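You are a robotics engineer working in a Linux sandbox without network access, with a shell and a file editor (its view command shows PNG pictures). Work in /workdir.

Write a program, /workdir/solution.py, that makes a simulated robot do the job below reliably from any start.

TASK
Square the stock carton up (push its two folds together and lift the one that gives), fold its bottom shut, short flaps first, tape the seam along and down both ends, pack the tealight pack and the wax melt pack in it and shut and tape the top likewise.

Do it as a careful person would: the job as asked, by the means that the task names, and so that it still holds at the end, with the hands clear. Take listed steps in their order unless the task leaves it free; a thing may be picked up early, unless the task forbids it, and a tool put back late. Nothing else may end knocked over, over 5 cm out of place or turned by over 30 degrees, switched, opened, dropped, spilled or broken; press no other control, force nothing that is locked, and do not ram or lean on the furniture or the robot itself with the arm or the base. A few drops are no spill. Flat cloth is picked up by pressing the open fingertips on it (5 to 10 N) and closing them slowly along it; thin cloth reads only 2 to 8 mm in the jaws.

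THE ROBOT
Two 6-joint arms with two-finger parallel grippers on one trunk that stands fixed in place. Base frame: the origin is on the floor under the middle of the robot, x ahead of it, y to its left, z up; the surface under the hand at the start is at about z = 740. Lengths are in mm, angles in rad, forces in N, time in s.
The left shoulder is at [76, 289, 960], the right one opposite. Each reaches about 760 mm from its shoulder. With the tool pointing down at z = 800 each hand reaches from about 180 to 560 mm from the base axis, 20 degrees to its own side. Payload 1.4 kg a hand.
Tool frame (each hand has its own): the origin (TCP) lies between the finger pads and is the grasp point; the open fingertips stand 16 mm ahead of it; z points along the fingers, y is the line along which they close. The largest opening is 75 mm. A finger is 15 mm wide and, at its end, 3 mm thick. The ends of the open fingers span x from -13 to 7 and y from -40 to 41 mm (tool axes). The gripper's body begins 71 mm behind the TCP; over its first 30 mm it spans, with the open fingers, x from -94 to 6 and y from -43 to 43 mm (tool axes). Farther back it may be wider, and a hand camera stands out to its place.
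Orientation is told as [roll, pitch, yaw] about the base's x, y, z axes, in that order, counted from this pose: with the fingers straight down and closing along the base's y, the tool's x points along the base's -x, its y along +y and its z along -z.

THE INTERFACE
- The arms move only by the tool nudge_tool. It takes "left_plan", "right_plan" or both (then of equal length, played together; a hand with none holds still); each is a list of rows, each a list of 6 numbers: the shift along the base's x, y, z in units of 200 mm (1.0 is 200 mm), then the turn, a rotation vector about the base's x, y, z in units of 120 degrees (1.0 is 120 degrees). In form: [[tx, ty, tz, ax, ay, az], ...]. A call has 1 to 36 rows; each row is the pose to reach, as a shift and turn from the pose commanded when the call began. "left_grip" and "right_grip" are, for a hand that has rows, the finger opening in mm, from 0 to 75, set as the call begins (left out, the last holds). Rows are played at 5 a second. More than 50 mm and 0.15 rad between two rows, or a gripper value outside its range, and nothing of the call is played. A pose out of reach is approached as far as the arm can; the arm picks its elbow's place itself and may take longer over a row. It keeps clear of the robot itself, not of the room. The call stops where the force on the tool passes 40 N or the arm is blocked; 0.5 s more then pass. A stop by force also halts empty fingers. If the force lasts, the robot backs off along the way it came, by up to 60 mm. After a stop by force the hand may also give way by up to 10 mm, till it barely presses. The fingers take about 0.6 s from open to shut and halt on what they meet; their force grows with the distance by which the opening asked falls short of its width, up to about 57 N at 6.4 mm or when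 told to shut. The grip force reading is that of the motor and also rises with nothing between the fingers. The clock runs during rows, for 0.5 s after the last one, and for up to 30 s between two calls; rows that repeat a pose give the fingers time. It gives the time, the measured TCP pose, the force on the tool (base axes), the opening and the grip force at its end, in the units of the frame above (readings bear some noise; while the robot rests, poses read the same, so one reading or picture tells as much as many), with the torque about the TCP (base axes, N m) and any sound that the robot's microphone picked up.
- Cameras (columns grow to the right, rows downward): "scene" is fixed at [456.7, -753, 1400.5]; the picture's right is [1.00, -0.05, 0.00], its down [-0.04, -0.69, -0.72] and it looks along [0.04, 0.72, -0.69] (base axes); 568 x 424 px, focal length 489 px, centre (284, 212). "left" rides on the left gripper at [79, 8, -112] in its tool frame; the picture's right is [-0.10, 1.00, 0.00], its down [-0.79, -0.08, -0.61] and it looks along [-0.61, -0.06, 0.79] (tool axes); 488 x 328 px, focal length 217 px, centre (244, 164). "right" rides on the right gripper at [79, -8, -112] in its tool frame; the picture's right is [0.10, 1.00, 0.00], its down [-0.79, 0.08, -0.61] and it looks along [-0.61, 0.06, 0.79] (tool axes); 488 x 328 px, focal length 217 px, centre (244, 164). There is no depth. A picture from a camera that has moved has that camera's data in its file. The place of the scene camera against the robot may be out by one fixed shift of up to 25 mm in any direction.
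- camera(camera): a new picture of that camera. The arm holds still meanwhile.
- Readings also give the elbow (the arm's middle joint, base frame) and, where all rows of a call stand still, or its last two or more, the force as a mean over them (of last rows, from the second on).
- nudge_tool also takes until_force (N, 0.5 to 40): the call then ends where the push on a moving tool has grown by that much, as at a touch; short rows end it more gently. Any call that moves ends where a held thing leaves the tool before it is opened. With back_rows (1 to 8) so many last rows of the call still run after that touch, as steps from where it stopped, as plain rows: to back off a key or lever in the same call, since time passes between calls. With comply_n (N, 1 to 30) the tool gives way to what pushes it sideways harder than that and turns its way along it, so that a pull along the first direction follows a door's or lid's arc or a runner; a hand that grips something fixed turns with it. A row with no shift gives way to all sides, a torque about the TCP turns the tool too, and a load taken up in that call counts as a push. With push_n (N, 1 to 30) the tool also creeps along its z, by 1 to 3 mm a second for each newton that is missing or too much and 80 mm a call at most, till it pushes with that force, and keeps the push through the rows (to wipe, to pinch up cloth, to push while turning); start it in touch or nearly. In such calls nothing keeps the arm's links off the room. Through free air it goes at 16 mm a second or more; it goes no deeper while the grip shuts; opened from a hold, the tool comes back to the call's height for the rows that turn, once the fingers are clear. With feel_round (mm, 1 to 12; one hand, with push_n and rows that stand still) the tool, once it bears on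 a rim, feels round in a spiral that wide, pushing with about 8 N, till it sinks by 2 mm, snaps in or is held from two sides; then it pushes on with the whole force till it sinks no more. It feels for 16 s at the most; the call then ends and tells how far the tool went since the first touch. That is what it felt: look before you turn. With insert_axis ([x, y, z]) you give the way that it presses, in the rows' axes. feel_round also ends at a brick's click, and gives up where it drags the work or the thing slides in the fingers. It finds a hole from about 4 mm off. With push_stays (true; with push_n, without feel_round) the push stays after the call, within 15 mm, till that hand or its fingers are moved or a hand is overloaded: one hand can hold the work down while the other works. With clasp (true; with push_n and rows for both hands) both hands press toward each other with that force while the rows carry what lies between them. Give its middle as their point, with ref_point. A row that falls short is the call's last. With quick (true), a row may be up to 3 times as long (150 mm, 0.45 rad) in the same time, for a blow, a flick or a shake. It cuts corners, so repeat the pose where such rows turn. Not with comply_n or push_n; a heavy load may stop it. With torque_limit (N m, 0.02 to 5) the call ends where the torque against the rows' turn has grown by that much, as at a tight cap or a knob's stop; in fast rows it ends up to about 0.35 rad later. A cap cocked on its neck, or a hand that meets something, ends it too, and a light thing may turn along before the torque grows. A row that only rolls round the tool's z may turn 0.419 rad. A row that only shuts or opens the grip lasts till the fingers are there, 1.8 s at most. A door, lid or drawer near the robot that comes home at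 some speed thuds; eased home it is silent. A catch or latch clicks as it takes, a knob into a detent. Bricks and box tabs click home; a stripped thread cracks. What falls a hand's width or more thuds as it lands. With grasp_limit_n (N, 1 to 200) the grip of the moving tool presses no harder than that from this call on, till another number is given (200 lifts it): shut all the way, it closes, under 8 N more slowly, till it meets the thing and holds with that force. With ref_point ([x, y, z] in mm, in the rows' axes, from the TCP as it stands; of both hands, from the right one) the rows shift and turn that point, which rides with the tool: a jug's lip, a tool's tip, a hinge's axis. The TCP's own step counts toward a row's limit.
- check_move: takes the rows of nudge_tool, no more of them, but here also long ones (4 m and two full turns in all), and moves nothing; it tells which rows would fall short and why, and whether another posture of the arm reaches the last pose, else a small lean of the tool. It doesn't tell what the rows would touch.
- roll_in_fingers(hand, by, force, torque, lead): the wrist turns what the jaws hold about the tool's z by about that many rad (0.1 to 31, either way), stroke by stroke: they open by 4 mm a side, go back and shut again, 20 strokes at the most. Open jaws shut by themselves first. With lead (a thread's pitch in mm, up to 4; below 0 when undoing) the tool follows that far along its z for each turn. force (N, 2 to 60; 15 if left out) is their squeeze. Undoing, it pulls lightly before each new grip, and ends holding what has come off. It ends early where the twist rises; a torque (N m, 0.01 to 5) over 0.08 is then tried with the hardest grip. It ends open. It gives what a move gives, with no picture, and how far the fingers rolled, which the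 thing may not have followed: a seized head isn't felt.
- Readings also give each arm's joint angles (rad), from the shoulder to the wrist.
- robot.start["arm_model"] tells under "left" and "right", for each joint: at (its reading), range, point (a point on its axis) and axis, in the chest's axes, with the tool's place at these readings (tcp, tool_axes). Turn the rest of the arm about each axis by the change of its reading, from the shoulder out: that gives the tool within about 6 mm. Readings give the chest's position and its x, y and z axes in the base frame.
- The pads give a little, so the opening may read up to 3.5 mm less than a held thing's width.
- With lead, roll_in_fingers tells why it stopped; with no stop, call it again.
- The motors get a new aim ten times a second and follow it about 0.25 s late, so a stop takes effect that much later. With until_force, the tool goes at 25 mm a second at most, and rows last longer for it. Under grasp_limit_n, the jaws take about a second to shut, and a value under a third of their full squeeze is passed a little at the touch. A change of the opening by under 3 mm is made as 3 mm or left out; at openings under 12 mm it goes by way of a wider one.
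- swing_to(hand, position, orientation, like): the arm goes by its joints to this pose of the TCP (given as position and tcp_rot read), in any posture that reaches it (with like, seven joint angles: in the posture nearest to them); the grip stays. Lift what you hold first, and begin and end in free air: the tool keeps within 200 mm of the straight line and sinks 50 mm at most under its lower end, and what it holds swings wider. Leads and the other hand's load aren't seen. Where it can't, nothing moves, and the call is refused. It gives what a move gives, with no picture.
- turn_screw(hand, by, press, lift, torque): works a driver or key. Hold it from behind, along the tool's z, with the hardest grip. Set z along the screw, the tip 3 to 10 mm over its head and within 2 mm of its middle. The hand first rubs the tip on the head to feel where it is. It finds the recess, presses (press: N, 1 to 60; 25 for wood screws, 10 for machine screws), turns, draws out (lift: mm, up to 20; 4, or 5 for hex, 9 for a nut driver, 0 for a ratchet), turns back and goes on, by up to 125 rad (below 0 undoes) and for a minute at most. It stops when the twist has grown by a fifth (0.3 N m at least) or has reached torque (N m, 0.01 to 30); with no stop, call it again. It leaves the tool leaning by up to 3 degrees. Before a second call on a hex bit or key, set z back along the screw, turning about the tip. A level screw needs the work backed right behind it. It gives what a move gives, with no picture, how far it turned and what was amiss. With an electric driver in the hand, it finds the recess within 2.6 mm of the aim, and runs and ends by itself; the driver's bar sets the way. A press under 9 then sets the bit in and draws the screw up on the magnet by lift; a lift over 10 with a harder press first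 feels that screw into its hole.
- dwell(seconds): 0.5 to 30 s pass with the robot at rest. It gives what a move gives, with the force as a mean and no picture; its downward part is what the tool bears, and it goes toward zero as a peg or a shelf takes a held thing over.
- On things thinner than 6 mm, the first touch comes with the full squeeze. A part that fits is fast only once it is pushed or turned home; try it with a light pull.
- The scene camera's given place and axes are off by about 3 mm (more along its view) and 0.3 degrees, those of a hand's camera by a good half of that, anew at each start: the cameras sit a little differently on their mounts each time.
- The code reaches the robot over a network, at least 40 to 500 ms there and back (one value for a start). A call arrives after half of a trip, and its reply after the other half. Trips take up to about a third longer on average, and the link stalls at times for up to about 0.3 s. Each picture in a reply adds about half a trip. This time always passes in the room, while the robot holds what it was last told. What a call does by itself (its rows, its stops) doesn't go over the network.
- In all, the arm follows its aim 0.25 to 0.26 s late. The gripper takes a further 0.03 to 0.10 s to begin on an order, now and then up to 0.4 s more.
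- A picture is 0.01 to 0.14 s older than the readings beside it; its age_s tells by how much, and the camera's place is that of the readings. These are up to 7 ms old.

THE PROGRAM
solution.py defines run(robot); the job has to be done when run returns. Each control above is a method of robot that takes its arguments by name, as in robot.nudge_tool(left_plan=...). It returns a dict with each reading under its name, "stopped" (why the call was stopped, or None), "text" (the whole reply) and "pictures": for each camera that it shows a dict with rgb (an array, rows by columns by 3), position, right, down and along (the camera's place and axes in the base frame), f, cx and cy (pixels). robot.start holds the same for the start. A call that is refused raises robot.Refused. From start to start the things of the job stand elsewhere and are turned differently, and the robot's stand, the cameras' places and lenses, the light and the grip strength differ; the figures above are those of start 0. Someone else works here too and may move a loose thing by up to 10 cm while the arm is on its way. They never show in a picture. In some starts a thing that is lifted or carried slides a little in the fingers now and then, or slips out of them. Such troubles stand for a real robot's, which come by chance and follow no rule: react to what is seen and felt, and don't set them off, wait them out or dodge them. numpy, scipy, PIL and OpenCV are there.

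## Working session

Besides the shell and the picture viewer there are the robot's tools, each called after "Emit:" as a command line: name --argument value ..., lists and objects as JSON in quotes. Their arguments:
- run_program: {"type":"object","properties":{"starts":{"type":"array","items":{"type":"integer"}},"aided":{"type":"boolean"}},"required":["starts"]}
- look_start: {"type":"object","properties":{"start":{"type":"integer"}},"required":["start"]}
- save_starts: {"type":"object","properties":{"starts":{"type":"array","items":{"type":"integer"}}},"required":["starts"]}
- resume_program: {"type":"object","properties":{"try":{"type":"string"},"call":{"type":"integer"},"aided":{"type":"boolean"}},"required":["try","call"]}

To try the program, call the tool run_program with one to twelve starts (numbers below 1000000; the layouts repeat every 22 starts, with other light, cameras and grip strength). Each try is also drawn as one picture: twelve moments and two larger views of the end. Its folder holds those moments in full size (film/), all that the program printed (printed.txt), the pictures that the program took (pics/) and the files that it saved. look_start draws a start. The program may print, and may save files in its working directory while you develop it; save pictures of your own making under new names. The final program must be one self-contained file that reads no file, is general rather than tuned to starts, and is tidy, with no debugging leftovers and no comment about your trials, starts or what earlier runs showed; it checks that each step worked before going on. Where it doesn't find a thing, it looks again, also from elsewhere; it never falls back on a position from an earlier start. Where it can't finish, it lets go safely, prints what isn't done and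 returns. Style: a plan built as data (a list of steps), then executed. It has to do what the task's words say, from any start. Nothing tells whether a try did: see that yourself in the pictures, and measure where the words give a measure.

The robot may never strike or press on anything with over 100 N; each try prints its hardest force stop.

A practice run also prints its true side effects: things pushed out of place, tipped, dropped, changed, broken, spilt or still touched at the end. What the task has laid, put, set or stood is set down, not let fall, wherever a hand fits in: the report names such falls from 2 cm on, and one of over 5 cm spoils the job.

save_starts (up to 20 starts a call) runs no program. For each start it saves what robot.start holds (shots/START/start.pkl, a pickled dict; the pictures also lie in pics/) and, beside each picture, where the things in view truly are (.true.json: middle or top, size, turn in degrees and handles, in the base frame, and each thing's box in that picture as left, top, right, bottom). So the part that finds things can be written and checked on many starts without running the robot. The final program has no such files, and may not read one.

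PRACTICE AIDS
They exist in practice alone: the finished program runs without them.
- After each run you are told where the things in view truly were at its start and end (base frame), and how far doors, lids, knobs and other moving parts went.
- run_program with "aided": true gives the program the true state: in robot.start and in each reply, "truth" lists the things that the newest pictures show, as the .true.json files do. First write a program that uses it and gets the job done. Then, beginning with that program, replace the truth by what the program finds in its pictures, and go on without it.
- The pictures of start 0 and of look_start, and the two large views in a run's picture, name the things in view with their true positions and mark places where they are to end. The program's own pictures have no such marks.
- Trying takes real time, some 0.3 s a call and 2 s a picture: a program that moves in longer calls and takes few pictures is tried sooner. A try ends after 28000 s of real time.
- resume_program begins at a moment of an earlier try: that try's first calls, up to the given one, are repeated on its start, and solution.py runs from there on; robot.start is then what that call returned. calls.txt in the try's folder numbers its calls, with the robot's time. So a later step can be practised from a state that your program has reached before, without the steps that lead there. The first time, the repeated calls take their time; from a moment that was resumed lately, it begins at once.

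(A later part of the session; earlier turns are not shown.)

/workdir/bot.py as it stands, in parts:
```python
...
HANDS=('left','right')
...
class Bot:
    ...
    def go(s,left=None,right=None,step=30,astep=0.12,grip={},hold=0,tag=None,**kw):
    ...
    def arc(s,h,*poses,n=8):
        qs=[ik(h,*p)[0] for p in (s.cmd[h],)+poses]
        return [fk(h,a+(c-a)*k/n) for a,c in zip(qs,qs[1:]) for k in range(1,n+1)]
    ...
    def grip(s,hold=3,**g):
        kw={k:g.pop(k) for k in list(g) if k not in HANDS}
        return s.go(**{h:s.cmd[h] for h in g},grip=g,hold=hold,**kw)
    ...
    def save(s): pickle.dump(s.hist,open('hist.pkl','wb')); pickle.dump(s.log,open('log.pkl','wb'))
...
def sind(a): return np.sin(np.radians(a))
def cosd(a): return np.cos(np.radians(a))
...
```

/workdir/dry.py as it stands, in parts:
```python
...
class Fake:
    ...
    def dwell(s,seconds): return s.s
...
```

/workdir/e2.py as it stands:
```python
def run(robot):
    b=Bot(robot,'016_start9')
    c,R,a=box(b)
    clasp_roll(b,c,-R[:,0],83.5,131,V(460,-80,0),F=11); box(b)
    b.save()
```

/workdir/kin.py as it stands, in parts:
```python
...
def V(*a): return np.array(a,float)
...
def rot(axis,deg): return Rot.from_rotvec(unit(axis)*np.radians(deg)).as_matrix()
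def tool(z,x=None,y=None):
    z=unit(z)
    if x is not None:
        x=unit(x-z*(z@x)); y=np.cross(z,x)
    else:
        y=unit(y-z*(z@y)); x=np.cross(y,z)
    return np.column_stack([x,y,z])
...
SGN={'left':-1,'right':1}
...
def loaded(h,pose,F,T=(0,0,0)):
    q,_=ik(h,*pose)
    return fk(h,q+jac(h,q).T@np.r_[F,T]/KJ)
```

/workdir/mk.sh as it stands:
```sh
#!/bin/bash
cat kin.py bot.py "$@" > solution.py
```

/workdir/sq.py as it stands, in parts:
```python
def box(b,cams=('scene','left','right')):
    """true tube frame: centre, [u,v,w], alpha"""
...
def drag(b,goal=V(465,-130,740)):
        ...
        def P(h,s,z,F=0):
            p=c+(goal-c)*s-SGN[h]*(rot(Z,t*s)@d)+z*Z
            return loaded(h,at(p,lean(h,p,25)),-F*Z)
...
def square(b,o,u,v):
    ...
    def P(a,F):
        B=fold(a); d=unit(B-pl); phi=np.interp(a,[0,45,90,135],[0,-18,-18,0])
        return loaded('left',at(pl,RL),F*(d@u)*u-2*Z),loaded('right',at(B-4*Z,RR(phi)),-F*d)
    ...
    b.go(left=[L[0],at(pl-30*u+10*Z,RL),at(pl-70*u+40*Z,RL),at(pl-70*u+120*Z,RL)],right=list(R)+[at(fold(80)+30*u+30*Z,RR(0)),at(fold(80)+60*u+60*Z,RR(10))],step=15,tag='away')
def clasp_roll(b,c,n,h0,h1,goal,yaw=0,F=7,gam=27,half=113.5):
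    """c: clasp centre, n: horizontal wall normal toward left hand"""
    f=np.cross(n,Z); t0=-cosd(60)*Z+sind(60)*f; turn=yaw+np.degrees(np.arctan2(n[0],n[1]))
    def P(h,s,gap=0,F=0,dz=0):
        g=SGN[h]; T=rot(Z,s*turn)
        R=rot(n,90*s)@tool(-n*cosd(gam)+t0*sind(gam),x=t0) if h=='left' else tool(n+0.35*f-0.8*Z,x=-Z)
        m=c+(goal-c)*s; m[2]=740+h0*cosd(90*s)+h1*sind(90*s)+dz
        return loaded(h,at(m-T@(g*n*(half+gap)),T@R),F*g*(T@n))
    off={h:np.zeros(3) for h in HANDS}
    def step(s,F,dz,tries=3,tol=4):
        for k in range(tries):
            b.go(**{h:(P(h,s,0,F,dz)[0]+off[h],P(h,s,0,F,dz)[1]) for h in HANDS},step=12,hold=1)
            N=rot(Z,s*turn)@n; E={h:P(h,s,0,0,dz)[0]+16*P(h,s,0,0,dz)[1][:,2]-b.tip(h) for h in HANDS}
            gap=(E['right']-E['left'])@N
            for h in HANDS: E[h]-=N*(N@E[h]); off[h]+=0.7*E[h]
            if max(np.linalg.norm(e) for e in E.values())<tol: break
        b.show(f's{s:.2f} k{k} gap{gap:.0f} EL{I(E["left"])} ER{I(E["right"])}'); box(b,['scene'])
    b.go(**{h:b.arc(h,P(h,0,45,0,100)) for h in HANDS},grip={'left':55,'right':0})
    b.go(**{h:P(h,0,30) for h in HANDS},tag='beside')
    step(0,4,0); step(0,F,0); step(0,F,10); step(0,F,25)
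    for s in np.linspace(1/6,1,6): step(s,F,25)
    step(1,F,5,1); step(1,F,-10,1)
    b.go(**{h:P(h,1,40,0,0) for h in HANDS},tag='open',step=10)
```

```bash
cd /workdir && ./last.sh | cut -c1-220 | tail -26 | sed 's/ n 1. err.*//; s/ w[0-9]*//g'
```

```text
[s0.00 k1 gap6 EL(-0,0,-4) ER(-2,0,0)] t=51.0 | L (463,42,831) e(9,17,1) F(-2,7,4) | R (444,-218,833) e(6,-18,-5) F(2,-7,0)
  box (471,-93,824) u (-4,-100,-0) v (100,-4,0) a 87.5
[s0.00 k2 gap3 EL(-2,0,-4) ER(0,-0,3)] t=54.6 | L (464,39,831) e(30,37,-1) F(-2,14,5) | R (442,-216,830) e(15,-42,-18) F(2,-13,-2)
  box (472,-94,825) u (-6,-100,2) v (100,-6,0) a 87.5
[s0.00 k2 gap3 EL(1,-0,4) ER(1,-0,-1)] t=57.9 | L (462,40,833) e(31,38,-13) F(3,10,-4) | R (441,-216,844) e(8,-41,-20) F(-2,-10,-2)
  box (466,-94,828) u (-9,-100,3) v (100,-9,-2) a 87.5
[s0.00 k2 gap3 EL(5,-0,5) ER(-0,0,-0)] t=61.3 | L (458,41,848) e(21,39,-30) F(-0,12,-3) | R (442,-215,858) e(8,-40,-23) F(-2,-10,-4)
  box (464,-92,837) u (-6,-100,0) v (99,-6,-8) a 87.5
[s0.17 k2 gap-13 EL(-5,0,-7) ER(-2,0,-3)] t=65.1 | L (467,34,892) e(24,31,-8) F(-1,10,4) | R (446,-206,891) e(20,-33,-0) F(3,-12,3)
  box (459,-87,855) u (-4,-95,29) v (100,-4,0) a 65.6
[s0.33 k2 gap-30 EL(2,-0,-1) ER(0,0,-6)] t=68.8 | L (460,29,910) e(14,24,-15) F(-2,8,-1) | R (448,-196,917) e(13,-24,7) F(-4,-10,4)
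  box (460,-81,869) u (-3,-90,43) v (100,-3,0) a 54.9
[s0.50 k2 gap-73 EL(2,-0,-3) ER(3,-0,0)] t=72.6 | L (461,9,925) e(-1,3,0) F(-5,1,0) | R (449,-173,924) e(-1,-2,-0) F(-5,1,-0)
  box (455,-21,819) u (-11,-99,0) v (99,-11,0) a 71.5
[s0.67 k0 gap-76 EL(-2,0,-1) ER(1,-0,-0)] t=74.1 | L (465,8,928) e(-2,-0,1) F(-10,-0,0) | R (453,-171,928) e(-1,-2,0) F(-5,1,-0)
  box (455,-21,819) u (-11,-99,0) v (99,-11,0) a 71.5
[s0.83 k0 gap-75 EL(-3,0,0) ER(1,-0,0)] t=75.7 | L (466,11,919) e(-2,0,2) F(1,0,0) | R (455,-169,921) e(-1,-2,-0) F(-3,1,0)
  box (455,-21,819) u (-11,-99,0) v (99,-11,0) a 71.5
[s1.00 k2 gap-79 EL(-0,-0,5) ER(-2,0,-2)] t=79.3 | L (465,9,896) e(1,-4,4) F(5,-1,1) | R (459,-168,906) e(2,-2,5) F(0,-1,2)
  box (449,-38,804) u (-8,-100,-0) v (100,-8,0) a 48.7
[s1.00 k0 gap-79 EL(-1,0,-9) ER(-0,0,-1)] t=80.6 | L (465,9,890) e(1,-4,14) F(1,-0,3) | R (457,-167,885) e(2,-2,5) F(0,-1,2)
  box (449,-41,801) u (-8,-100,-0) v (100,-8,0) a 46.0
[s1.00 k0 gap-80 EL(-2,0,-3) ER(-1,0,-1)] t=82.0 | L (466,9,868) e(3,-4,14) F(-1,-0,2) | R (458,-167,870) e(3,-2,6) F(0,-2,4)
  box (450,-39,790) u (-6,-100,0) v (100,-6,-0) a 35.7
[open] t=84.6 | L (461,84,873) e(-3,-4,-5) F(2,-1,-2) | R (452,-242,876) e(-3,3,-5) F(1,0,-2)
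  box (449,15,791) u (7,-100,0) v (100,7,-0) a 36.6
```

```bash
cd /workdir && python - <<'E'
s=open('sq.py').read()
s=s.replace("""step(0,F,25)
    for s in np.linspace(1/6,1,6): step(s,F,25)
    step(1,F,5,1); step(1,F,-10,1)
    b.go(**{h:P(h,1,40,0,0) for h in HANDS},tag='open',step=10)""","""step(0,F,30); step(0,F,55); step(0,F,80)
    b.r.dwell(seconds=5); box(b,['scene'])
    for s in (0.06,0.12,0.2,0.3): step(s,F,80-s*100,1)""")
open('sq.py','w').write(s)
E
./mk.sh sq.py e2.py; python dry.py runs/017_start9 2
```

```text
dry ok
```

Emit:
resume_program --try "016_start9" --call 19 --aided true

```text
start 9: the program ran to its end; ended at 75 s after 36 calls; force stops 0; side effects: none; picture: runs/020_start9/film.png
truly, at the start (base frame, mm): stock carton middle [473.0, -70.0, 742.0], turned -90.0 degrees; tealight pack middle [422.0, 255.0, 760.0], turned 95.0 degrees; stock carton inside top [428.0, -70.0, 823.0], turned -90.0 degrees; wax melt pack middle [617.0, 223.0, 758.0], turned -167.0 degrees; blue tape gun middle [502.0, -491.0, 769.0], turned 10.0 degrees; stock carton back bottom flap middle [382.0, -230.0, 751.0], turned to 0.0 degrees (shut 90.0, open 0.0); stock carton back wall middle [473.0, -230.0, 751.0], turned to 178.0 degrees (shut 90.0, open 0.0); stock carton back top flap middle [564.0, -230.0, 751.0], turned to 0.0 degrees (shut 90.0, open 0.0)
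truly, at the end (base frame, mm): stock carton middle [467.0, -28.0, 742.0], turned -96.0 degrees; tealight pack middle [422.0, 255.0, 760.0], turned 95.0 degrees; stock carton back wall middle [462.0, -70.0, 900.0], turned to 105.4 degrees (shut 90.0, open 0.0); stock carton back bottom flap middle [371.0, -61.0, 900.0], turned to 0.1 degrees (shut 90.0, open 0.0); stock carton right wall middle [453.0, -161.0, 820.0], turned to 74.6 degrees (shut 90.0, open 0.0); stock carton back top flap middle [553.0, -80.0, 900.0], turned to 0.1 degrees (shut 90.0, open 0.0); stock carton left wall middle [476.0, 62.0, 821.0], turned to 74.6 degrees (shut 90.0, open 0.0); stock carton right bottom flap middle [366.0, -151.0, 820.0], turned to 1.0 degrees (shut 90.0, open 0.0); stock carton right top flap middle [540.0, -169.0, 820.0], turned to 0.0 degrees (shut 90.0, open 0.0); stock carton left bottom flap middle [389.0, 71.0, 821.0], turned to 0.0 degrees (shut 90.0, open 0.0); stock carton front bottom flap middle [376.0, -19.0, 742.0], turned to 0.6 degrees (shut 90.0, open 0.0); blue tape gun middle [502.0, -491.0, 769.0], turned 10.0 degrees; carton leaflet middle [867.0, -150.0, 873.0], turned -90.0 degrees
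truly, parts that move: stock carton back bottom flap turns from 90 (shut) to 0 (open) degrees: 0 at the start, 0 to 0.1 on the way, 0.1 at the end; stock carton back wall turns from 90 (shut) to 0 (open) degrees: 178 at the start, 92.2 to 178 on the way, 105.4 at the end; stock carton back top flap turns from 90 (shut) to 0 (open) degrees: 0 at the start, -0.3 to 0.1 on the way, 0.1 at the end; stock carton left wall turns from 90 (shut) to 0 (open) degrees: 87 at the start, 50.6 to 87.8 on the way, 74.6 at the end; stock carton left bottom flap turns from 90 (shut) to 0 (open) degrees: 0 at the start, 0 to 0 on the way, 0 at the end; stock carton right wall turns from 90 (shut) to 0 (open) degrees: 87 at the start, 50.6 to 87.8 on the way, 74.6 at the end; stock carton right top flap turns from 90 (shut) to 0 (open) degrees: 0 at the start, 0 to 0 on the way, 0 at the end; stock carton right bottom flap turns from 90 (shut) to 0 (open) degrees: -0 at the start, -0 to 1 on the way, 1 at the end
```

```bash
cd /workdir && ./last.sh | cut -c1-220 | tail -18 | sed 's/ n 1. err.*//; s/ w[0-9]*//g'
```

```text
  box (468,-93,826) u (-8,-100,1) v (100,-8,-2) a 87.8
[s0.00 k2 gap3 EL(3,-0,4) ER(0,-0,-1)] t=59.2 | L (460,41,854) e(23,39,-28) F(-0,10,-4) | R (442,-215,864) e(8,-40,-22) F(-2,-10,-3)
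  box (466,-92,844) u (-7,-100,0) v (100,-7,-6) a 87.8
[s0.00 k1 gap3 EL(1,-0,2) ER(1,-0,0)] t=61.8 | L (462,41,881) e(22,39,-31) F(-0,11,-3) | R (442,-215,888) e(8,-40,-23) F(-2,-10,-4)
  box (467,-92,871) u (-8,-100,0) v (99,-7,-7) a 87.8
[s0.00 k0 gap3 EL(-1,0,2) ER(-2,0,1)] t=63.3 | L (464,40,906) e(24,38,-31) F(-2,12,-4) | R (444,-215,912) e(9,-40,-24) F(-1,-11,-4)
  box (469,-93,896) u (-7,-100,-0) v (100,-7,-7) a 87.8
  box (469,-93,896) u (-7,-100,-0) v (100,-7,-7) a 87.8
[s0.06 k0 gap3 EL(-0,0,-1) ER(-0,0,-1)] t=70.2 | L (462,40,915) e(22,38,-31) F(-2,10,-7) | R (444,-215,920) e(10,-41,-23) F(-6,-10,-4)
  box (468,-92,903) u (-6,-100,-0) v (99,-6,-15) a 87.8
[s0.12 k0 gap-50 EL(14,-1,-14) ER(10,-1,-12)] t=71.5 | L (448,17,933) e(7,14,-20) F(0,1,-3) | R (437,-187,935) e(3,-13,-13) F(1,-3,-3)
     > heard: thud
  box (466,-73,876) u (-1,-87,50) v (100,-1,0) a 50.6
[s0.20 k0 gap-74 EL(10,-1,-29) ER(8,-1,-15)] t=72.8 | L (451,3,953) e(-1,0,3) F(-5,1,0) | R (440,-178,943) e(-1,-5,-1) F(-5,0,-0)
  box (464,-49,821) u (-10,-99,-0) v (99,-10,0) a 74.6
[s0.30 k0 gap-75 EL(2,-0,-8) ER(5,-0,-4)] t=74.2 | L (460,4,936) e(-2,1,1) F(-4,1,-0) | R (444,-176,936) e(-4,-3,-2) F(-4,0,-1)
  box (464,-49,821) u (-10,-99,-0) v (99,-10,0) a 74.6
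  box (464,-49,821) u (-10,-99,-0) v (99,-10,0) a 74.6
```

```bash
cd /workdir && python - <<'E'
s=open('sq.py').read()
s=s.replace("""R=rot(n,90*s)@tool(-n*cosd(gam)+t0*sind(gam),x=t0) if h=='left' else tool(n+0.35*f-0.8*Z,x=-Z)""","""R=rot(n,90*s)@tool(-n*cosd(gam)+t0*sind(gam),x=t0) if h=='left' else rot(n,90*s)@tool(n*cosd(38)+t1*sind(38),x=t1)""")
s=s.replace("turn=yaw+","t1=rot(n,-8)@t0; turn=yaw+")
s=s.replace("""    b.r.dwell(seconds=5); box(b,['scene'])
    for s in (0.06,0.12,0.2,0.3): step(s,F,80-s*100,1)""","""    for s in (0.06,0.12,0.2,0.35,0.5,0.75,1): step(s,F,80-s*50,1)""")
open('sq.py','w').write(s)
E
sed -i 's/V(460,-80,0)/V(450,-50,0)/' e2.py; ./mk.sh sq.py e2.py; python dry.py runs/017_start9 2 | cut -c1-150
```

```text
  !! out of reach None right 3 of 5 2 [-0.05, 0.73, 2.75, -1.54, 0.65, -1.55] [-0.01, 0.74, 2.74, -1.56, 0.66, -1.54]
  !! out of reach None right 2 of 5 3 [0.09, 0.93, 0.97, 1.57, 0.5, -1.52] [0.09, 0.93, 0.97, 1.57, 0.5, -1.52]
dry ok
```

```bash
cd /workdir && sed -i 's/else rot(n,90\*s)@tool(n\*cosd(38)+t1\*sind(38),x=t1)/else rot(n,82*s)@tool(n*cosd(34)+t1*sind(34),x=t1)/; s/t1=rot(n,-8)@t0/t1=rot(n,-3)@t0/' sq.py; ./mk.sh sq.py e2.py; python dry.py runs/017_start9 2 | cut -c1-150
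```

```text
dry ok
```

Emit:
resume_program --try "016_start9" --call 19 --aided true

```text
start 9: the program ran to its end; ended at 80 s after 45 calls; force stops 0; side effects: wk carton back is still touched; picture: runs/021_start9/film.png
truly, at the start (base frame, mm): stock carton middle [473.0, -70.0, 742.0], turned -90.0 degrees; tealight pack middle [422.0, 255.0, 760.0], turned 95.0 degrees; stock carton inside top [428.0, -70.0, 823.0], turned -90.0 degrees; wax melt pack middle [617.0, 223.0, 758.0], turned -167.0 degrees; blue tape gun middle [502.0, -491.0, 769.0], turned 10.0 degrees; stock carton back bottom flap middle [382.0, -230.0, 751.0], turned to 0.0 degrees (shut 90.0, open 0.0); stock carton back wall middle [473.0, -230.0, 751.0], turned to 178.0 degrees (shut 90.0, open 0.0); stock carton back top flap middle [564.0, -230.0, 751.0], turned to 0.0 degrees (shut 90.0, open 0.0)
truly, at the end (base frame, mm): stock carton middle [438.0, -95.0, 742.0], turned -95.0 degrees; tealight pack middle [422.0, 255.0, 760.0], turned 95.0 degrees; wax melt pack middle [617.0, 223.0, 758.0], turned -167.0 degrees; stock carton back wall middle [434.0, -146.0, 897.0], turned to 108.8 degrees (shut 90.0, open 0.0); stock carton back top flap middle [525.0, -153.0, 897.0], turned to -0.1 degrees (shut 90.0, open 0.0); stock carton left wall middle [445.0, -9.0, 820.0], turned to 71.2 degrees (shut 90.0, open 0.0); stock carton left top flap middle [532.0, -17.0, 820.0], turned to 1.2 degrees (shut 90.0, open 0.0); stock carton back bottom flap middle [343.0, -138.0, 897.0], turned to 0.1 degrees (shut 90.0, open 0.0); stock carton right wall middle [427.0, -232.0, 819.0], turned to 71.2 degrees (shut 90.0, open 0.0); stock carton left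 bottom flap middle [358.0, -2.0, 820.0], turned to 0.0 degrees (shut 90.0, open 0.0); stock carton right top flap middle [514.0, -239.0, 819.0], turned to 0.2 degrees (shut 90.0, open 0.0); stock carton right bottom flap middle [339.0, -224.0, 819.0], turned to 0.0 degrees (shut 90.0, open 0.0); stock carton front bottom flap middle [347.0, -87.0, 742.0], turned to 0.7 degrees (shut 90.0, open 0.0); blue tape gun middle [502.0, -491.0, 769.0], turned 10.0 degrees; carton leaflet middle [867.0, -150.0, 873.0], turned -90.0 degrees
truly, parts that move: stock carton back bottom flap turns from 90 (shut) to 0 (open) degrees: 0 at the start, 0 to 0.1 on the way, 0.1 at the end; stock carton back wall turns from 90 (shut) to 0 (open) degrees: 178 at the start, 71.8 to 178 on the way, 108.8 at the end; stock carton back top flap turns from 90 (shut) to 0 (open) degrees: 0 at the start, -0.3 to 0 on the way, -0.1 at the end; stock carton left wall turns from 90 (shut) to 0 (open) degrees: 87 at the start, 71.2 to 108.2 on the way, 71.2 at the end; stock carton left bottom flap turns from 90 (shut) to 0 (open) degrees: 0 at the start, 0 to 0 on the way, 0 at the end; stock carton right wall turns from 90 (shut) to 0 (open) degrees: 87 at the start, 71.2 to 108.2 on the way, 71.2 at the end; stock carton right top flap turns from 90 (shut) to 0 (open) degrees: 0 at the start, 0 to 0.2 on the way, 0.2 at the end; stock carton right bottom flap turns from 90 (shut) to 0 (open) degrees: -0 at the start, -0 to -0 on the way, 0 at the end
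```

```bash
cd /workdir && ./last.sh | cut -c1-220 | tail -18 | sed 's/ n 1. err.*//; s/ w[0-9]*//g'
```

```text
  box (464,-93,872) u (-10,-100,1) v (99,-10,-9) a 87.2
[s0.00 k2 gap3 EL(-3,0,-5) ER(1,-0,2)] t=68.5 | L (465,40,912) e(27,37,-25) F(2,10,-1) | R (438,-216,906) e(15,-37,-18) F(-0,-11,-4)
  box (464,-93,899) u (-12,-99,-3) v (99,-12,-7) a 90.5
[s0.06 k0 gap-50 EL(17,-1,-12) ER(11,-1,-15)] t=69.8 | L (444,19,928) e(8,15,-16) F(-1,3,-4) | R (431,-187,932) e(6,-10,-4) F(-0,-2,-1)
  box (438,-108,865) u (-9,-92,-38) v (99,-10,-0) a 107.1
[s0.12 k0 gap-71 EL(12,-1,-20) ER(11,-1,-12)] t=71.2 | L (448,8,944) e(-0,2,-2) F(-3,0,-1) | R (434,-177,936) e(-0,-2,1) F(-4,-0,1)
  box (437,-106,823) u (-8,-100,-0) v (100,-8,0) a 82.0
[s0.20 k0 gap-74 EL(3,-0,-11) ER(3,-0,-4)] t=72.6 | L (457,8,945) e(-1,-0,2) F(-5,1,0) | R (442,-174,939) e(-1,-1,0) F(-5,0,-0)
  box (437,-106,823) u (-8,-100,-0) v (100,-8,0) a 82.0
[s0.35 k0 gap-73 EL(-1,0,-4) ER(-3,0,-4)] t=74.1 | L (459,14,951) e(-2,-0,1) F(-5,0,0) | R (449,-169,952) e(-1,-2,1) F(-4,2,-2)
  box (437,-106,823) u (-8,-100,-0) v (100,-8,0) a 82.0
[s0.50 k0 gap-72 EL(-4,0,-1) ER(-3,0,-3)] t=75.4 | L (461,21,953) e(-2,-0,1) F(-7,-0,-1) | R (451,-163,956) e(-2,-2,0) F(-6,2,-2)
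  box (437,-106,823) u (-8,-100,-0) v (100,-8,0) a 82.0
[s0.75 k0 gap-73 EL(-6,0,0) ER(-8,0,-3)] t=77.2 | L (462,31,941) e(-2,-1,1) F(-7,0,-1) | R (458,-152,946) e(-2,-2,1) F(-5,1,-2)
  box (437,-106,823) u (-8,-100,-0) v (100,-8,0) a 82.0
[s1.00 k0 gap-73 EL(-8,-0,0) ER(-11,0,-3)] t=78.9 | L (462,42,906) e(-2,0,2) F(-8,-1,0) | R (464,-140,910) e(0,-0,4) F(-8,1,0)
  box (436,-120,819) u (-8,-100,0) v (100,-8,-0) a 71.2
  box (436,-120,819) u (-8,-100,0) v (100,-8,-0) a 71.2
```

```bash
cd /workdir
cat > e2.py <<'E'
def run(robot):
    b=Bot(robot)
    square(b,*drag(b)); c,R,a=box(b)
    clasp_roll(b,c,-R[:,0],83.5,131,V(450,-50,0),F=11); box(b)
    b.save()
E
./mk.sh sq.py e2.py
```

```text
(no output)
```

Emit:
run_program --starts '[31]' --aided true

```text
start 31: the program ran to its end; ended at 93 s after 62 calls; force stops 0; side effects: wk carton back is still touched; picture: runs/022_start31/film.png
truly, at the start (base frame, mm): stock carton middle [473.0, -70.0, 742.0], turned -90.0 degrees; tealight pack middle [422.0, 255.0, 760.0], turned 95.0 degrees; stock carton inside top [428.0, -70.0, 823.0], turned -90.0 degrees; wax melt pack middle [617.0, 223.0, 758.0], turned -167.0 degrees; blue tape gun middle [502.0, -491.0, 769.0], turned 10.0 degrees; stock carton right bottom flap middle [386.0, -260.0, 745.0], turned to -0.0 degrees (shut 90.0, open 0.0); stock carton back bottom flap middle [382.0, -230.0, 751.0], turned to 0.0 degrees (shut 90.0, open 0.0); stock carton right wall middle [473.0, -260.0, 745.0], turned to 2.0 degrees (shut 90.0, open 0.0); stock carton back wall middle [473.0, -230.0, 751.0], turned to 178.0 degrees (shut 90.0, open 0.0); stock carton back top flap middle [564.0, -230.0, 751.0], turned to 0.0 degrees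 (shut 90.0, open 0.0)
truly, at the end (base frame, mm): tealight pack middle [422.0, 255.0, 760.0], turned 95.0 degrees; wax melt pack middle [617.0, 223.0, 758.0], turned -167.0 degrees; stock carton back wall middle [443.0, -158.0, 900.0], turned to 105.2 degrees (shut 90.0, open 0.0); stock carton back top flap middle [534.0, -163.0, 900.0], turned to -0.3 degrees (shut 90.0, open 0.0); stock carton left wall middle [450.0, -25.0, 821.0], turned to 74.8 degrees (shut 90.0, open 0.0); stock carton back bottom flap middle [351.0, -152.0, 900.0], turned to 0.1 degrees (shut 90.0, open 0.0); stock carton left top flap middle [538.0, -31.0, 821.0], turned to 1.2 degrees (shut 90.0, open 0.0); stock carton left bottom flap middle [363.0, -20.0, 821.0], turned to 0.0 degrees (shut 90.0, open 0.0); stock carton right wall middle [437.0, -248.0, 820.0], turned to 74.8 degrees (shut 90.0, open 0.0); stock carton right top flap middle [524.0, -254.0, 820.0], turned to -0.0 degrees (shut 90.0, open 0.0); stock carton right bottom flap middle [350.0, -243.0, 820.0], turned to 0.0 degrees (shut 90.0, open 0.0); blue tape gun middle [502.0, -491.0, 769.0], turned 10.0 degrees; carton leaflet middle [867.0, -150.0, 873.0], turned -90.0 degrees
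truly, parts that move: stock carton right bottom flap turns from 90 (shut) to 0 (open) degrees: -0 at the start, -0 to -0 on the way, 0 at the end; stock carton back bottom flap turns from 90 (shut) to 0 (open) degrees: 0 at the start, 0 to 0.1 on the way, 0.1 at the end; stock carton right wall turns from 90 (shut) to 0 (open) degrees: 2 at the start, 2 to 113.9 on the way, 74.8 at the end; stock carton back wall turns from 90 (shut) to 0 (open) degrees: 178 at the start, 45 to 178 on the way, 105.2 at the end; stock carton back top flap turns from 90 (shut) to 0 (open) degrees: 0 at the start, -0.5 to 0 on the way, -0.3 at the end; stock carton left wall turns from 90 (shut) to 0 (open) degrees: 2 at the start, 2 to 135 on the way, 74.8 at the end; stock carton left bottom flap turns from 90 (shut) to 0 (open) degrees: 0 at the start, 0 to 0 on the way, 0 at the end; stock carton left top flap turns from 90 (shut) to 0 (open) degrees: 0 at the start, 0 to 2.9 on the way, 1.2 at the end
```

```bash
cd /workdir && ./last.sh | cut -c1-220 | tail -24 | sed 's/ n 1. err.*//; s/ w[0-9]*//g' | head -18
```

```text
  box (468,-98,824) u (-10,-100,-0) v (100,-10,0) a 89.8 n 9 err 0.8 
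[s0.00 k2 gap3 EL(-0,0,4) ER(2,-0,3)] t=67.5 | L (462,35,832) e(38,38,-6) F(3,10,-2) | R (437,-220,833) e(30,-38,8) F(-1,-11,-2)
  box (465,-98,824) u (-12,-99,-0) v (99,-12,0) a 90.4 n 9 err 0.6 
[s0.00 k2 gap3 EL(5,-0,7) ER(1,-0,3)] t=72.1 | L (457,36,851) e(23,39,-31) F(-2,11,-4) | R (438,-220,855) e(16,-36,-13) F(-2,-10,-4)
  box (461,-96,841) u (-9,-100,2) v (99,-9,-8) a 86.7 n 9 err 0.7 
[s0.00 k1 gap3 EL(-0,0,1) ER(-0,0,-0)] t=75.4 | L (462,36,882) e(23,39,-34) F(1,9,-6) | R (439,-220,883) e(17,-37,-12) F(-1,-10,-4)
  box (464,-97,870) u (-10,-99,1) v (99,-10,-9) a 87.8
[s0.00 k0 gap2 EL(-0,0,-2) ER(2,-0,3)] t=77.5 | L (462,35,909) e(24,38,-32) F(-1,10,-4) | R (437,-220,905) e(15,-37,-15) F(-0,-10,-7)
  box (463,-97,895) u (-11,-99,-2) v (99,-11,-8) a 89.9
[s0.06 k0 gap-43 EL(12,-1,-12) ER(12,-1,-11)] t=79.4 | L (449,18,929) e(11,18,-22) F(-1,4,-4) | R (431,-195,927) e(6,-13,-5) F(-2,-1,-1)
  box (446,-113,866) u (-8,-92,-39) v (100,-9,0) a 109.9
[s0.12 k0 gap-70 EL(13,-1,-20) ER(12,-1,-10)] t=81.1 | L (447,4,944) e(0,2,-8) F(-0,0,-2) | R (433,-183,935) e(-2,-3,-0) F(-5,0,1)
  box (445,-121,823) u (-6,-100,-0) v (100,-6,-0) a 86.1
[s0.20 k0 gap-72 EL(4,-0,-18) ER(2,-0,-4)] t=83.0 | L (455,4,952) e(-2,-1,3) F(-5,1,0) | R (443,-180,939) e(-1,-3,-1) F(-5,0,-0)
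  box (445,-121,823) u (-6,-100,-0) v (100,-6,-0) a 86.1
[s0.35 k0 gap-73 EL(-2,0,-6) ER(-3,0,-5)] t=84.9 | L (460,11,953) e(-2,-1,2) F(-5,0,-0) | R (449,-172,953) e(-1,-2,-0) F(-4,0,-1)
  box (445,-121,823) u (-6,-100,-0) v (100,-6,-0) a 86.1
[s0.50 k0 gap-74 EL(-4,0,-2) ER(-3,0,-5)] t=86.8 | L (461,18,955) e(-2,-1,2) F(-6,0,-1) | R (451,-164,958) e(-2,-1,1) F(-5,2,-1)
```

```bash
cd /workdir && python - <<'E'
s=open('sq.py').read()
s=s.replace("""step(0,F,30); step(0,F,55); step(0,F,80)
    for s in (0.06,0.12,0.2,0.35,0.5,0.75,1): step(s,F,80-s*50,1)""","""step(0,F,30,1); step(0,F,50,1)
    for d in (15*X,-15*X,15*Y,-15*Y):
        b.go(**{h:(b.cmd[h][0]+d,b.cmd[h][1]) for h in HANDS},step=5,hold=1,tag='shift'); box(b,['scene'])
    for s in np.arange(1,9)*0.02: step(s,F,50,1)""")
open('sq.py','w').write(s)
E
cat > e2.py <<'E'
def run(robot):
    b=Bot(robot,'016_start9')
    c,R,a=box(b)
    clasp_roll(b,c,-R[:,0],83.5,131,V(450,-50,0),F=11)
    b.save()
E
./mk.sh sq.py e2.py
```

```text
(no output)
```

Emit:
resume_program --try "016_start9" --call 19 --aided true

```text
start 9: the program ran to its end; ended at 79 s after 45 calls; force stops 0; side effects: wk carton back is still touched; wk carton right bottom is still touched; picture: runs/023_start9/film.png
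truly, at the start (base frame, mm): stock carton middle [473.0, -70.0, 742.0], turned -90.0 degrees; tealight pack middle [422.0, 255.0, 760.0], turned 95.0 degrees; stock carton inside top [428.0, -70.0, 823.0], turned -90.0 degrees; wax melt pack middle [617.0, 223.0, 758.0], turned -167.0 degrees; blue tape gun middle [502.0, -491.0, 769.0], turned 10.0 degrees; stock carton back bottom flap middle [382.0, -230.0, 751.0], turned to 0.0 degrees (shut 90.0, open 0.0); stock carton back wall middle [473.0, -230.0, 751.0], turned to 178.0 degrees (shut 90.0, open 0.0); stock carton back top flap middle [564.0, -230.0, 751.0], turned to 0.0 degrees (shut 90.0, open 0.0)
truly, at the end (base frame, mm): stock carton middle [475.0, -25.0, 785.0], turned -95.0 degrees; tealight pack middle [422.0, 255.0, 760.0], turned 95.0 degrees; stock carton inside top [433.0, 11.0, 860.0], turned -95.0 degrees; wax melt pack middle [617.0, 223.0, 758.0], turned -167.0 degrees; stock carton right wall middle [462.0, -163.0, 902.0], turned to 39.9 degrees (shut 90.0, open 0.0); stock carton right bottom flap middle [376.0, -153.0, 903.0], turned to 3.4 degrees (shut 90.0, open 0.0); stock carton back wall middle [468.0, -95.0, 932.0], turned to 140.2 degrees (shut 90.0, open 0.0); stock carton right top flap middle [549.0, -170.0, 902.0], turned to 0.0 degrees (shut 90.0, open 0.0); stock carton left wall middle [481.0, 42.0, 816.0], turned to 39.9 degrees (shut 90.0, open 0.0); stock carton back bottom flap middle [377.0, -87.0, 933.0], turned to -1.2 degrees (shut 90.0, open 0.0); stock carton back top flap middle [559.0, -103.0, 932.0], turned to -0.3 degrees (shut 90.0, open 0.0); stock carton left bottom flap middle [394.0, 50.0, 816.0], turned to 0.0 degrees (shut 90.0, open 0.0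); stock carton left top flap middle [568.0, 34.0, 815.0], turned to 0.8 degrees (shut 90.0, open 0.0); stock carton front bottom flap middle [384.0, -17.0, 786.0], turned to 0.8 degrees (shut 90.0, open 0.0); stock carton front top flap middle [566.0, -33.0, 786.0], turned to 1.2 degrees (shut 90.0, open 0.0); blue tape gun middle [502.0, -491.0, 769.0], turned 10.0 degrees
truly, parts that move: stock carton back bottom flap turns from 90 (shut) to 0 (open) degrees: 0 at the start, -1.3 to 0 on the way, -1.2 at the end; stock carton back wall turns from 90 (shut) to 0 (open) degrees: 178 at the start, 80.4 to 178 on the way, 140.2 at the end; stock carton back top flap turns from 90 (shut) to 0 (open) degrees: 0 at the start, -0.3 to 0 on the way, -0.3 at the end; stock carton left wall turns from 90 (shut) to 0 (open) degrees: 87 at the start, 39.9 to 99.6 on the way, 39.9 at the end; stock carton left bottom flap turns from 90 (shut) to 0 (open) degrees: 0 at the start, 0 to 0 on the way, 0 at the end; stock carton right wall turns from 90 (shut) to 0 (open) degrees: 87 at the start, 39.9 to 99.6 on the way, 39.9 at the end; stock carton right top flap turns from 90 (shut) to 0 (open) degrees: 0 at the start, 0 to 0 on the way, 0 at the end; stock carton right bottom flap turns from 90 (shut) to 0 (open) degrees: -0 at the start, -0 to 4.8 on the way, 3.4 at the end
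```

```bash
cd /workdir && ./last.sh | cut -c1-220 | tail -27 | sed 's/ n [0-9]* err.*//; s/ w[0-9]*//g; s/ EL.*\] t=[0-9.]*//'
```

```text
  box (456,-92,836) u (-17,-98,-11) v (98,-18,1) a 97.1
[s0.00 k0 gap0 | L (466,39,884) e(35,37,-9) F(4,10,-2) | R (425,-213,859) e(7,-35,-24) F(-3,-11,-10)
  box (458,-93,863) u (-19,-97,-14) v (98,-19,4) a 99.6
[shift] t=63.6 | L (476,39,885) e(30,37,-8) F(-2,10,3) | R (446,-215,869) e(14,-37,-14) F(-4,-9,0)
  box (474,-93,869) u (-13,-99,-9) v (99,-14,2) a 95.7
[shift] t=65.2 | L (464,41,876) e(33,38,-17) F(5,10,-3) | R (432,-214,861) e(14,-35,-22) F(3,-10,-7)
  box (461,-92,859) u (-15,-99,-8) v (99,-15,-0) a 95.0
[shift] t=66.7 | L (463,54,874) e(32,36,-19) F(4,8,-2) | R (433,-202,866) e(15,-38,-17) F(1,-12,-2)
  box (461,-79,860) u (-14,-99,-5) v (99,-14,-1) a 93.0
[shift] t=68.3 | L (457,42,874) e(26,40,-18) F(-2,12,-0) | R (432,-214,865) e(14,-36,-19) F(-0,-7,-4)
  box (458,-91,860) u (-11,-99,-6) v (99,-11,-1) a 92.6
[s0.02 k0 gap2 | L (452,42,867) e(24,38,-26) F(1,10,-4) | R (446,-215,889) e(18,-37,-12) F(-1,-9,-1)
  box (462,-91,868) u (-4,-100,9) v (100,-4,-6) a 81.6
[s0.04 k0 gap1 | L (449,42,867) e(14,38,-40) F(-2,10,-4) | R (443,-214,892) e(20,-36,-8) F(-0,-8,-5)
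  box (458,-90,867) u (-3,-99,13) v (99,-5,-14) a 78.7
[s0.06 k0 gap-19 | L (455,34,887) e(10,30,-39) F(-0,7,-6) | R (435,-202,900) e(15,-25,-1) F(-1,-8,-1)
  box (453,-80,857) u (-6,-95,31) v (100,-8,-5) a 55.4
[s0.08 k0 gap-40 | L (460,27,906) e(11,23,-26) F(1,4,-4) | R (429,-188,896) e(4,-12,-2) F(-4,-4,-1)
  box (457,-68,855) u (-13,-93,34) v (99,-15,-4) a 43.6
[s0.10 k0 gap-57 | L (458,16,918) e(8,11,-10) F(-1,4,-1) | R (434,-182,897) e(-1,-6,-3) F(-4,-1,-1)
  box (462,-62,855) u (-12,-93,36) v (99,-13,-0) a 43.1
[s0.12 k0 gap-62 | L (458,12,922) e(5,7,5) F(-4,3,2) | R (440,-182,900) e(-2,-6,-4) F(-3,-1,0)
  box (465,-61,855) u (-10,-93,36) v (99,-10,0) a 44.9
[s0.14 k0 gap-65 | L (461,10,920) e(7,4,14) F(-4,2,4) | R (443,-181,900) e(-2,-6,-9) F(-2,0,-4)
  box (469,-60,855) u (-9,-93,37) v (99,-10,-0) a 42.7
[s0.16 k0 gap-67 | L (463,8,919) e(9,1,20) F(-5,4,4) | R (445,-181,906) e(-2,-6,-11) F(-2,-1,-4)
  box (472,-60,859) u (-8,-91,40) v (100,-9,0) a 39.9
```

```bash
cd /workdir
python - <<'E'
s=open('sq.py').read()
s=s[:s.index('def clasp_roll')]+'''def pinch_roll(b,c,n,h1,goal,yaw=0,depth=18):
    """tube lying with open flaps toward the robot -> flaps up"""
    f=np.cross(n,Z); turn=yaw+np.degrees(np.arctan2(n[0],n[1]))
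    def P(h,th,rel,dz=0,back=0,W=0):
        s=th/90; T=rot(Z,s*turn)@rot(n,th)
        R=tool(f*cosd(rel)-Z*sind(rel),x=-Z)
        m=c+(goal-c)*s; m[2]=740+83.5*cosd(th)+h1*sind(th)+dz
        p=m+T@(-SGN[h]*111.75*n-(127-depth+back)*f-5*Z)
        return loaded(h,(p,T@R),W*Z)
    def both(*a,**k): return {h:P(h,*a,**k) for h in HANDS}
    b.go(**{h:b.arc(h,P(h,0,45,130,45),P(h,0,20,15,50)) for h in HANDS},grip={'left':50,'right':50},tag='before')
    b.go(**both(0,17),tag='in',step=12,hold=1)
    b.grip(left=0,right=0,tag='pinch',grasp_limit_n=200)
    b.go(**{h:[P(h,0,17,20,W=1)]+[P(h,t,17,25,W=1) for t in (10,20,30,40,48)] for h in HANDS},tag='half',step=15,hold=1); box(b,['scene'])
    for h in HANDS:
        b.grip(**{h:0},grasp_limit_n=4,tag='light')
        b.go(**{h:P(h,48,-25,25,W=1)},tag='back',astep=0.08,hold=1)
        b.grip(**{h:0},grasp_limit_n=200,tag='firm'); box(b,['scene'])
    b.go(**{h:[P(h,t,-25,25,W=1) for t in (60,70,80,90)] for h in HANDS},tag='full',step=15,hold=1); box(b,['scene'])
    b.go(**both(90,-25,-5),tag='set',step=8,hold=1); box(b,['scene'])
    b.grip(left=40,right=40)
    b.go(**both(90,-40,0,60),tag='clear')
'''
open('sq.py','w').write(s)
E
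cat > e2.py <<'E'
def run(robot):
    b=Bot(robot,'016_start9')
    c,R,a=box(b)
    pinch_roll(b,c,-R[:,0],131,V(450,-80,0)); box(b)
    b.save()
E
./mk.sh sq.py e2.py;  python dry.py runs/017_start9 2 | cut -c1-150
```

```text
  !! out of reach before right 1 of 24 23 [0.95, 0.1, 3.09, -1.0, 2.52, 0.53] [0.95, 0.1, 3.09, -1.0, 2.52, 0.53]
  !! out of reach in right 5 of 6 0 [0.91, 0.2, 3.09, -1.15, 2.48, 0.47] [0.74, 0.52, 3.01, -1.54, 2.35, 0.31]
  !! out of reach pinch right 4 of 4 0 [0.74, 0.52, 3.01, -1.54, 2.35, 0.31] [0.74, 0.52, 3.01, -1.54, 2.35, 0.31]
dry ok
```

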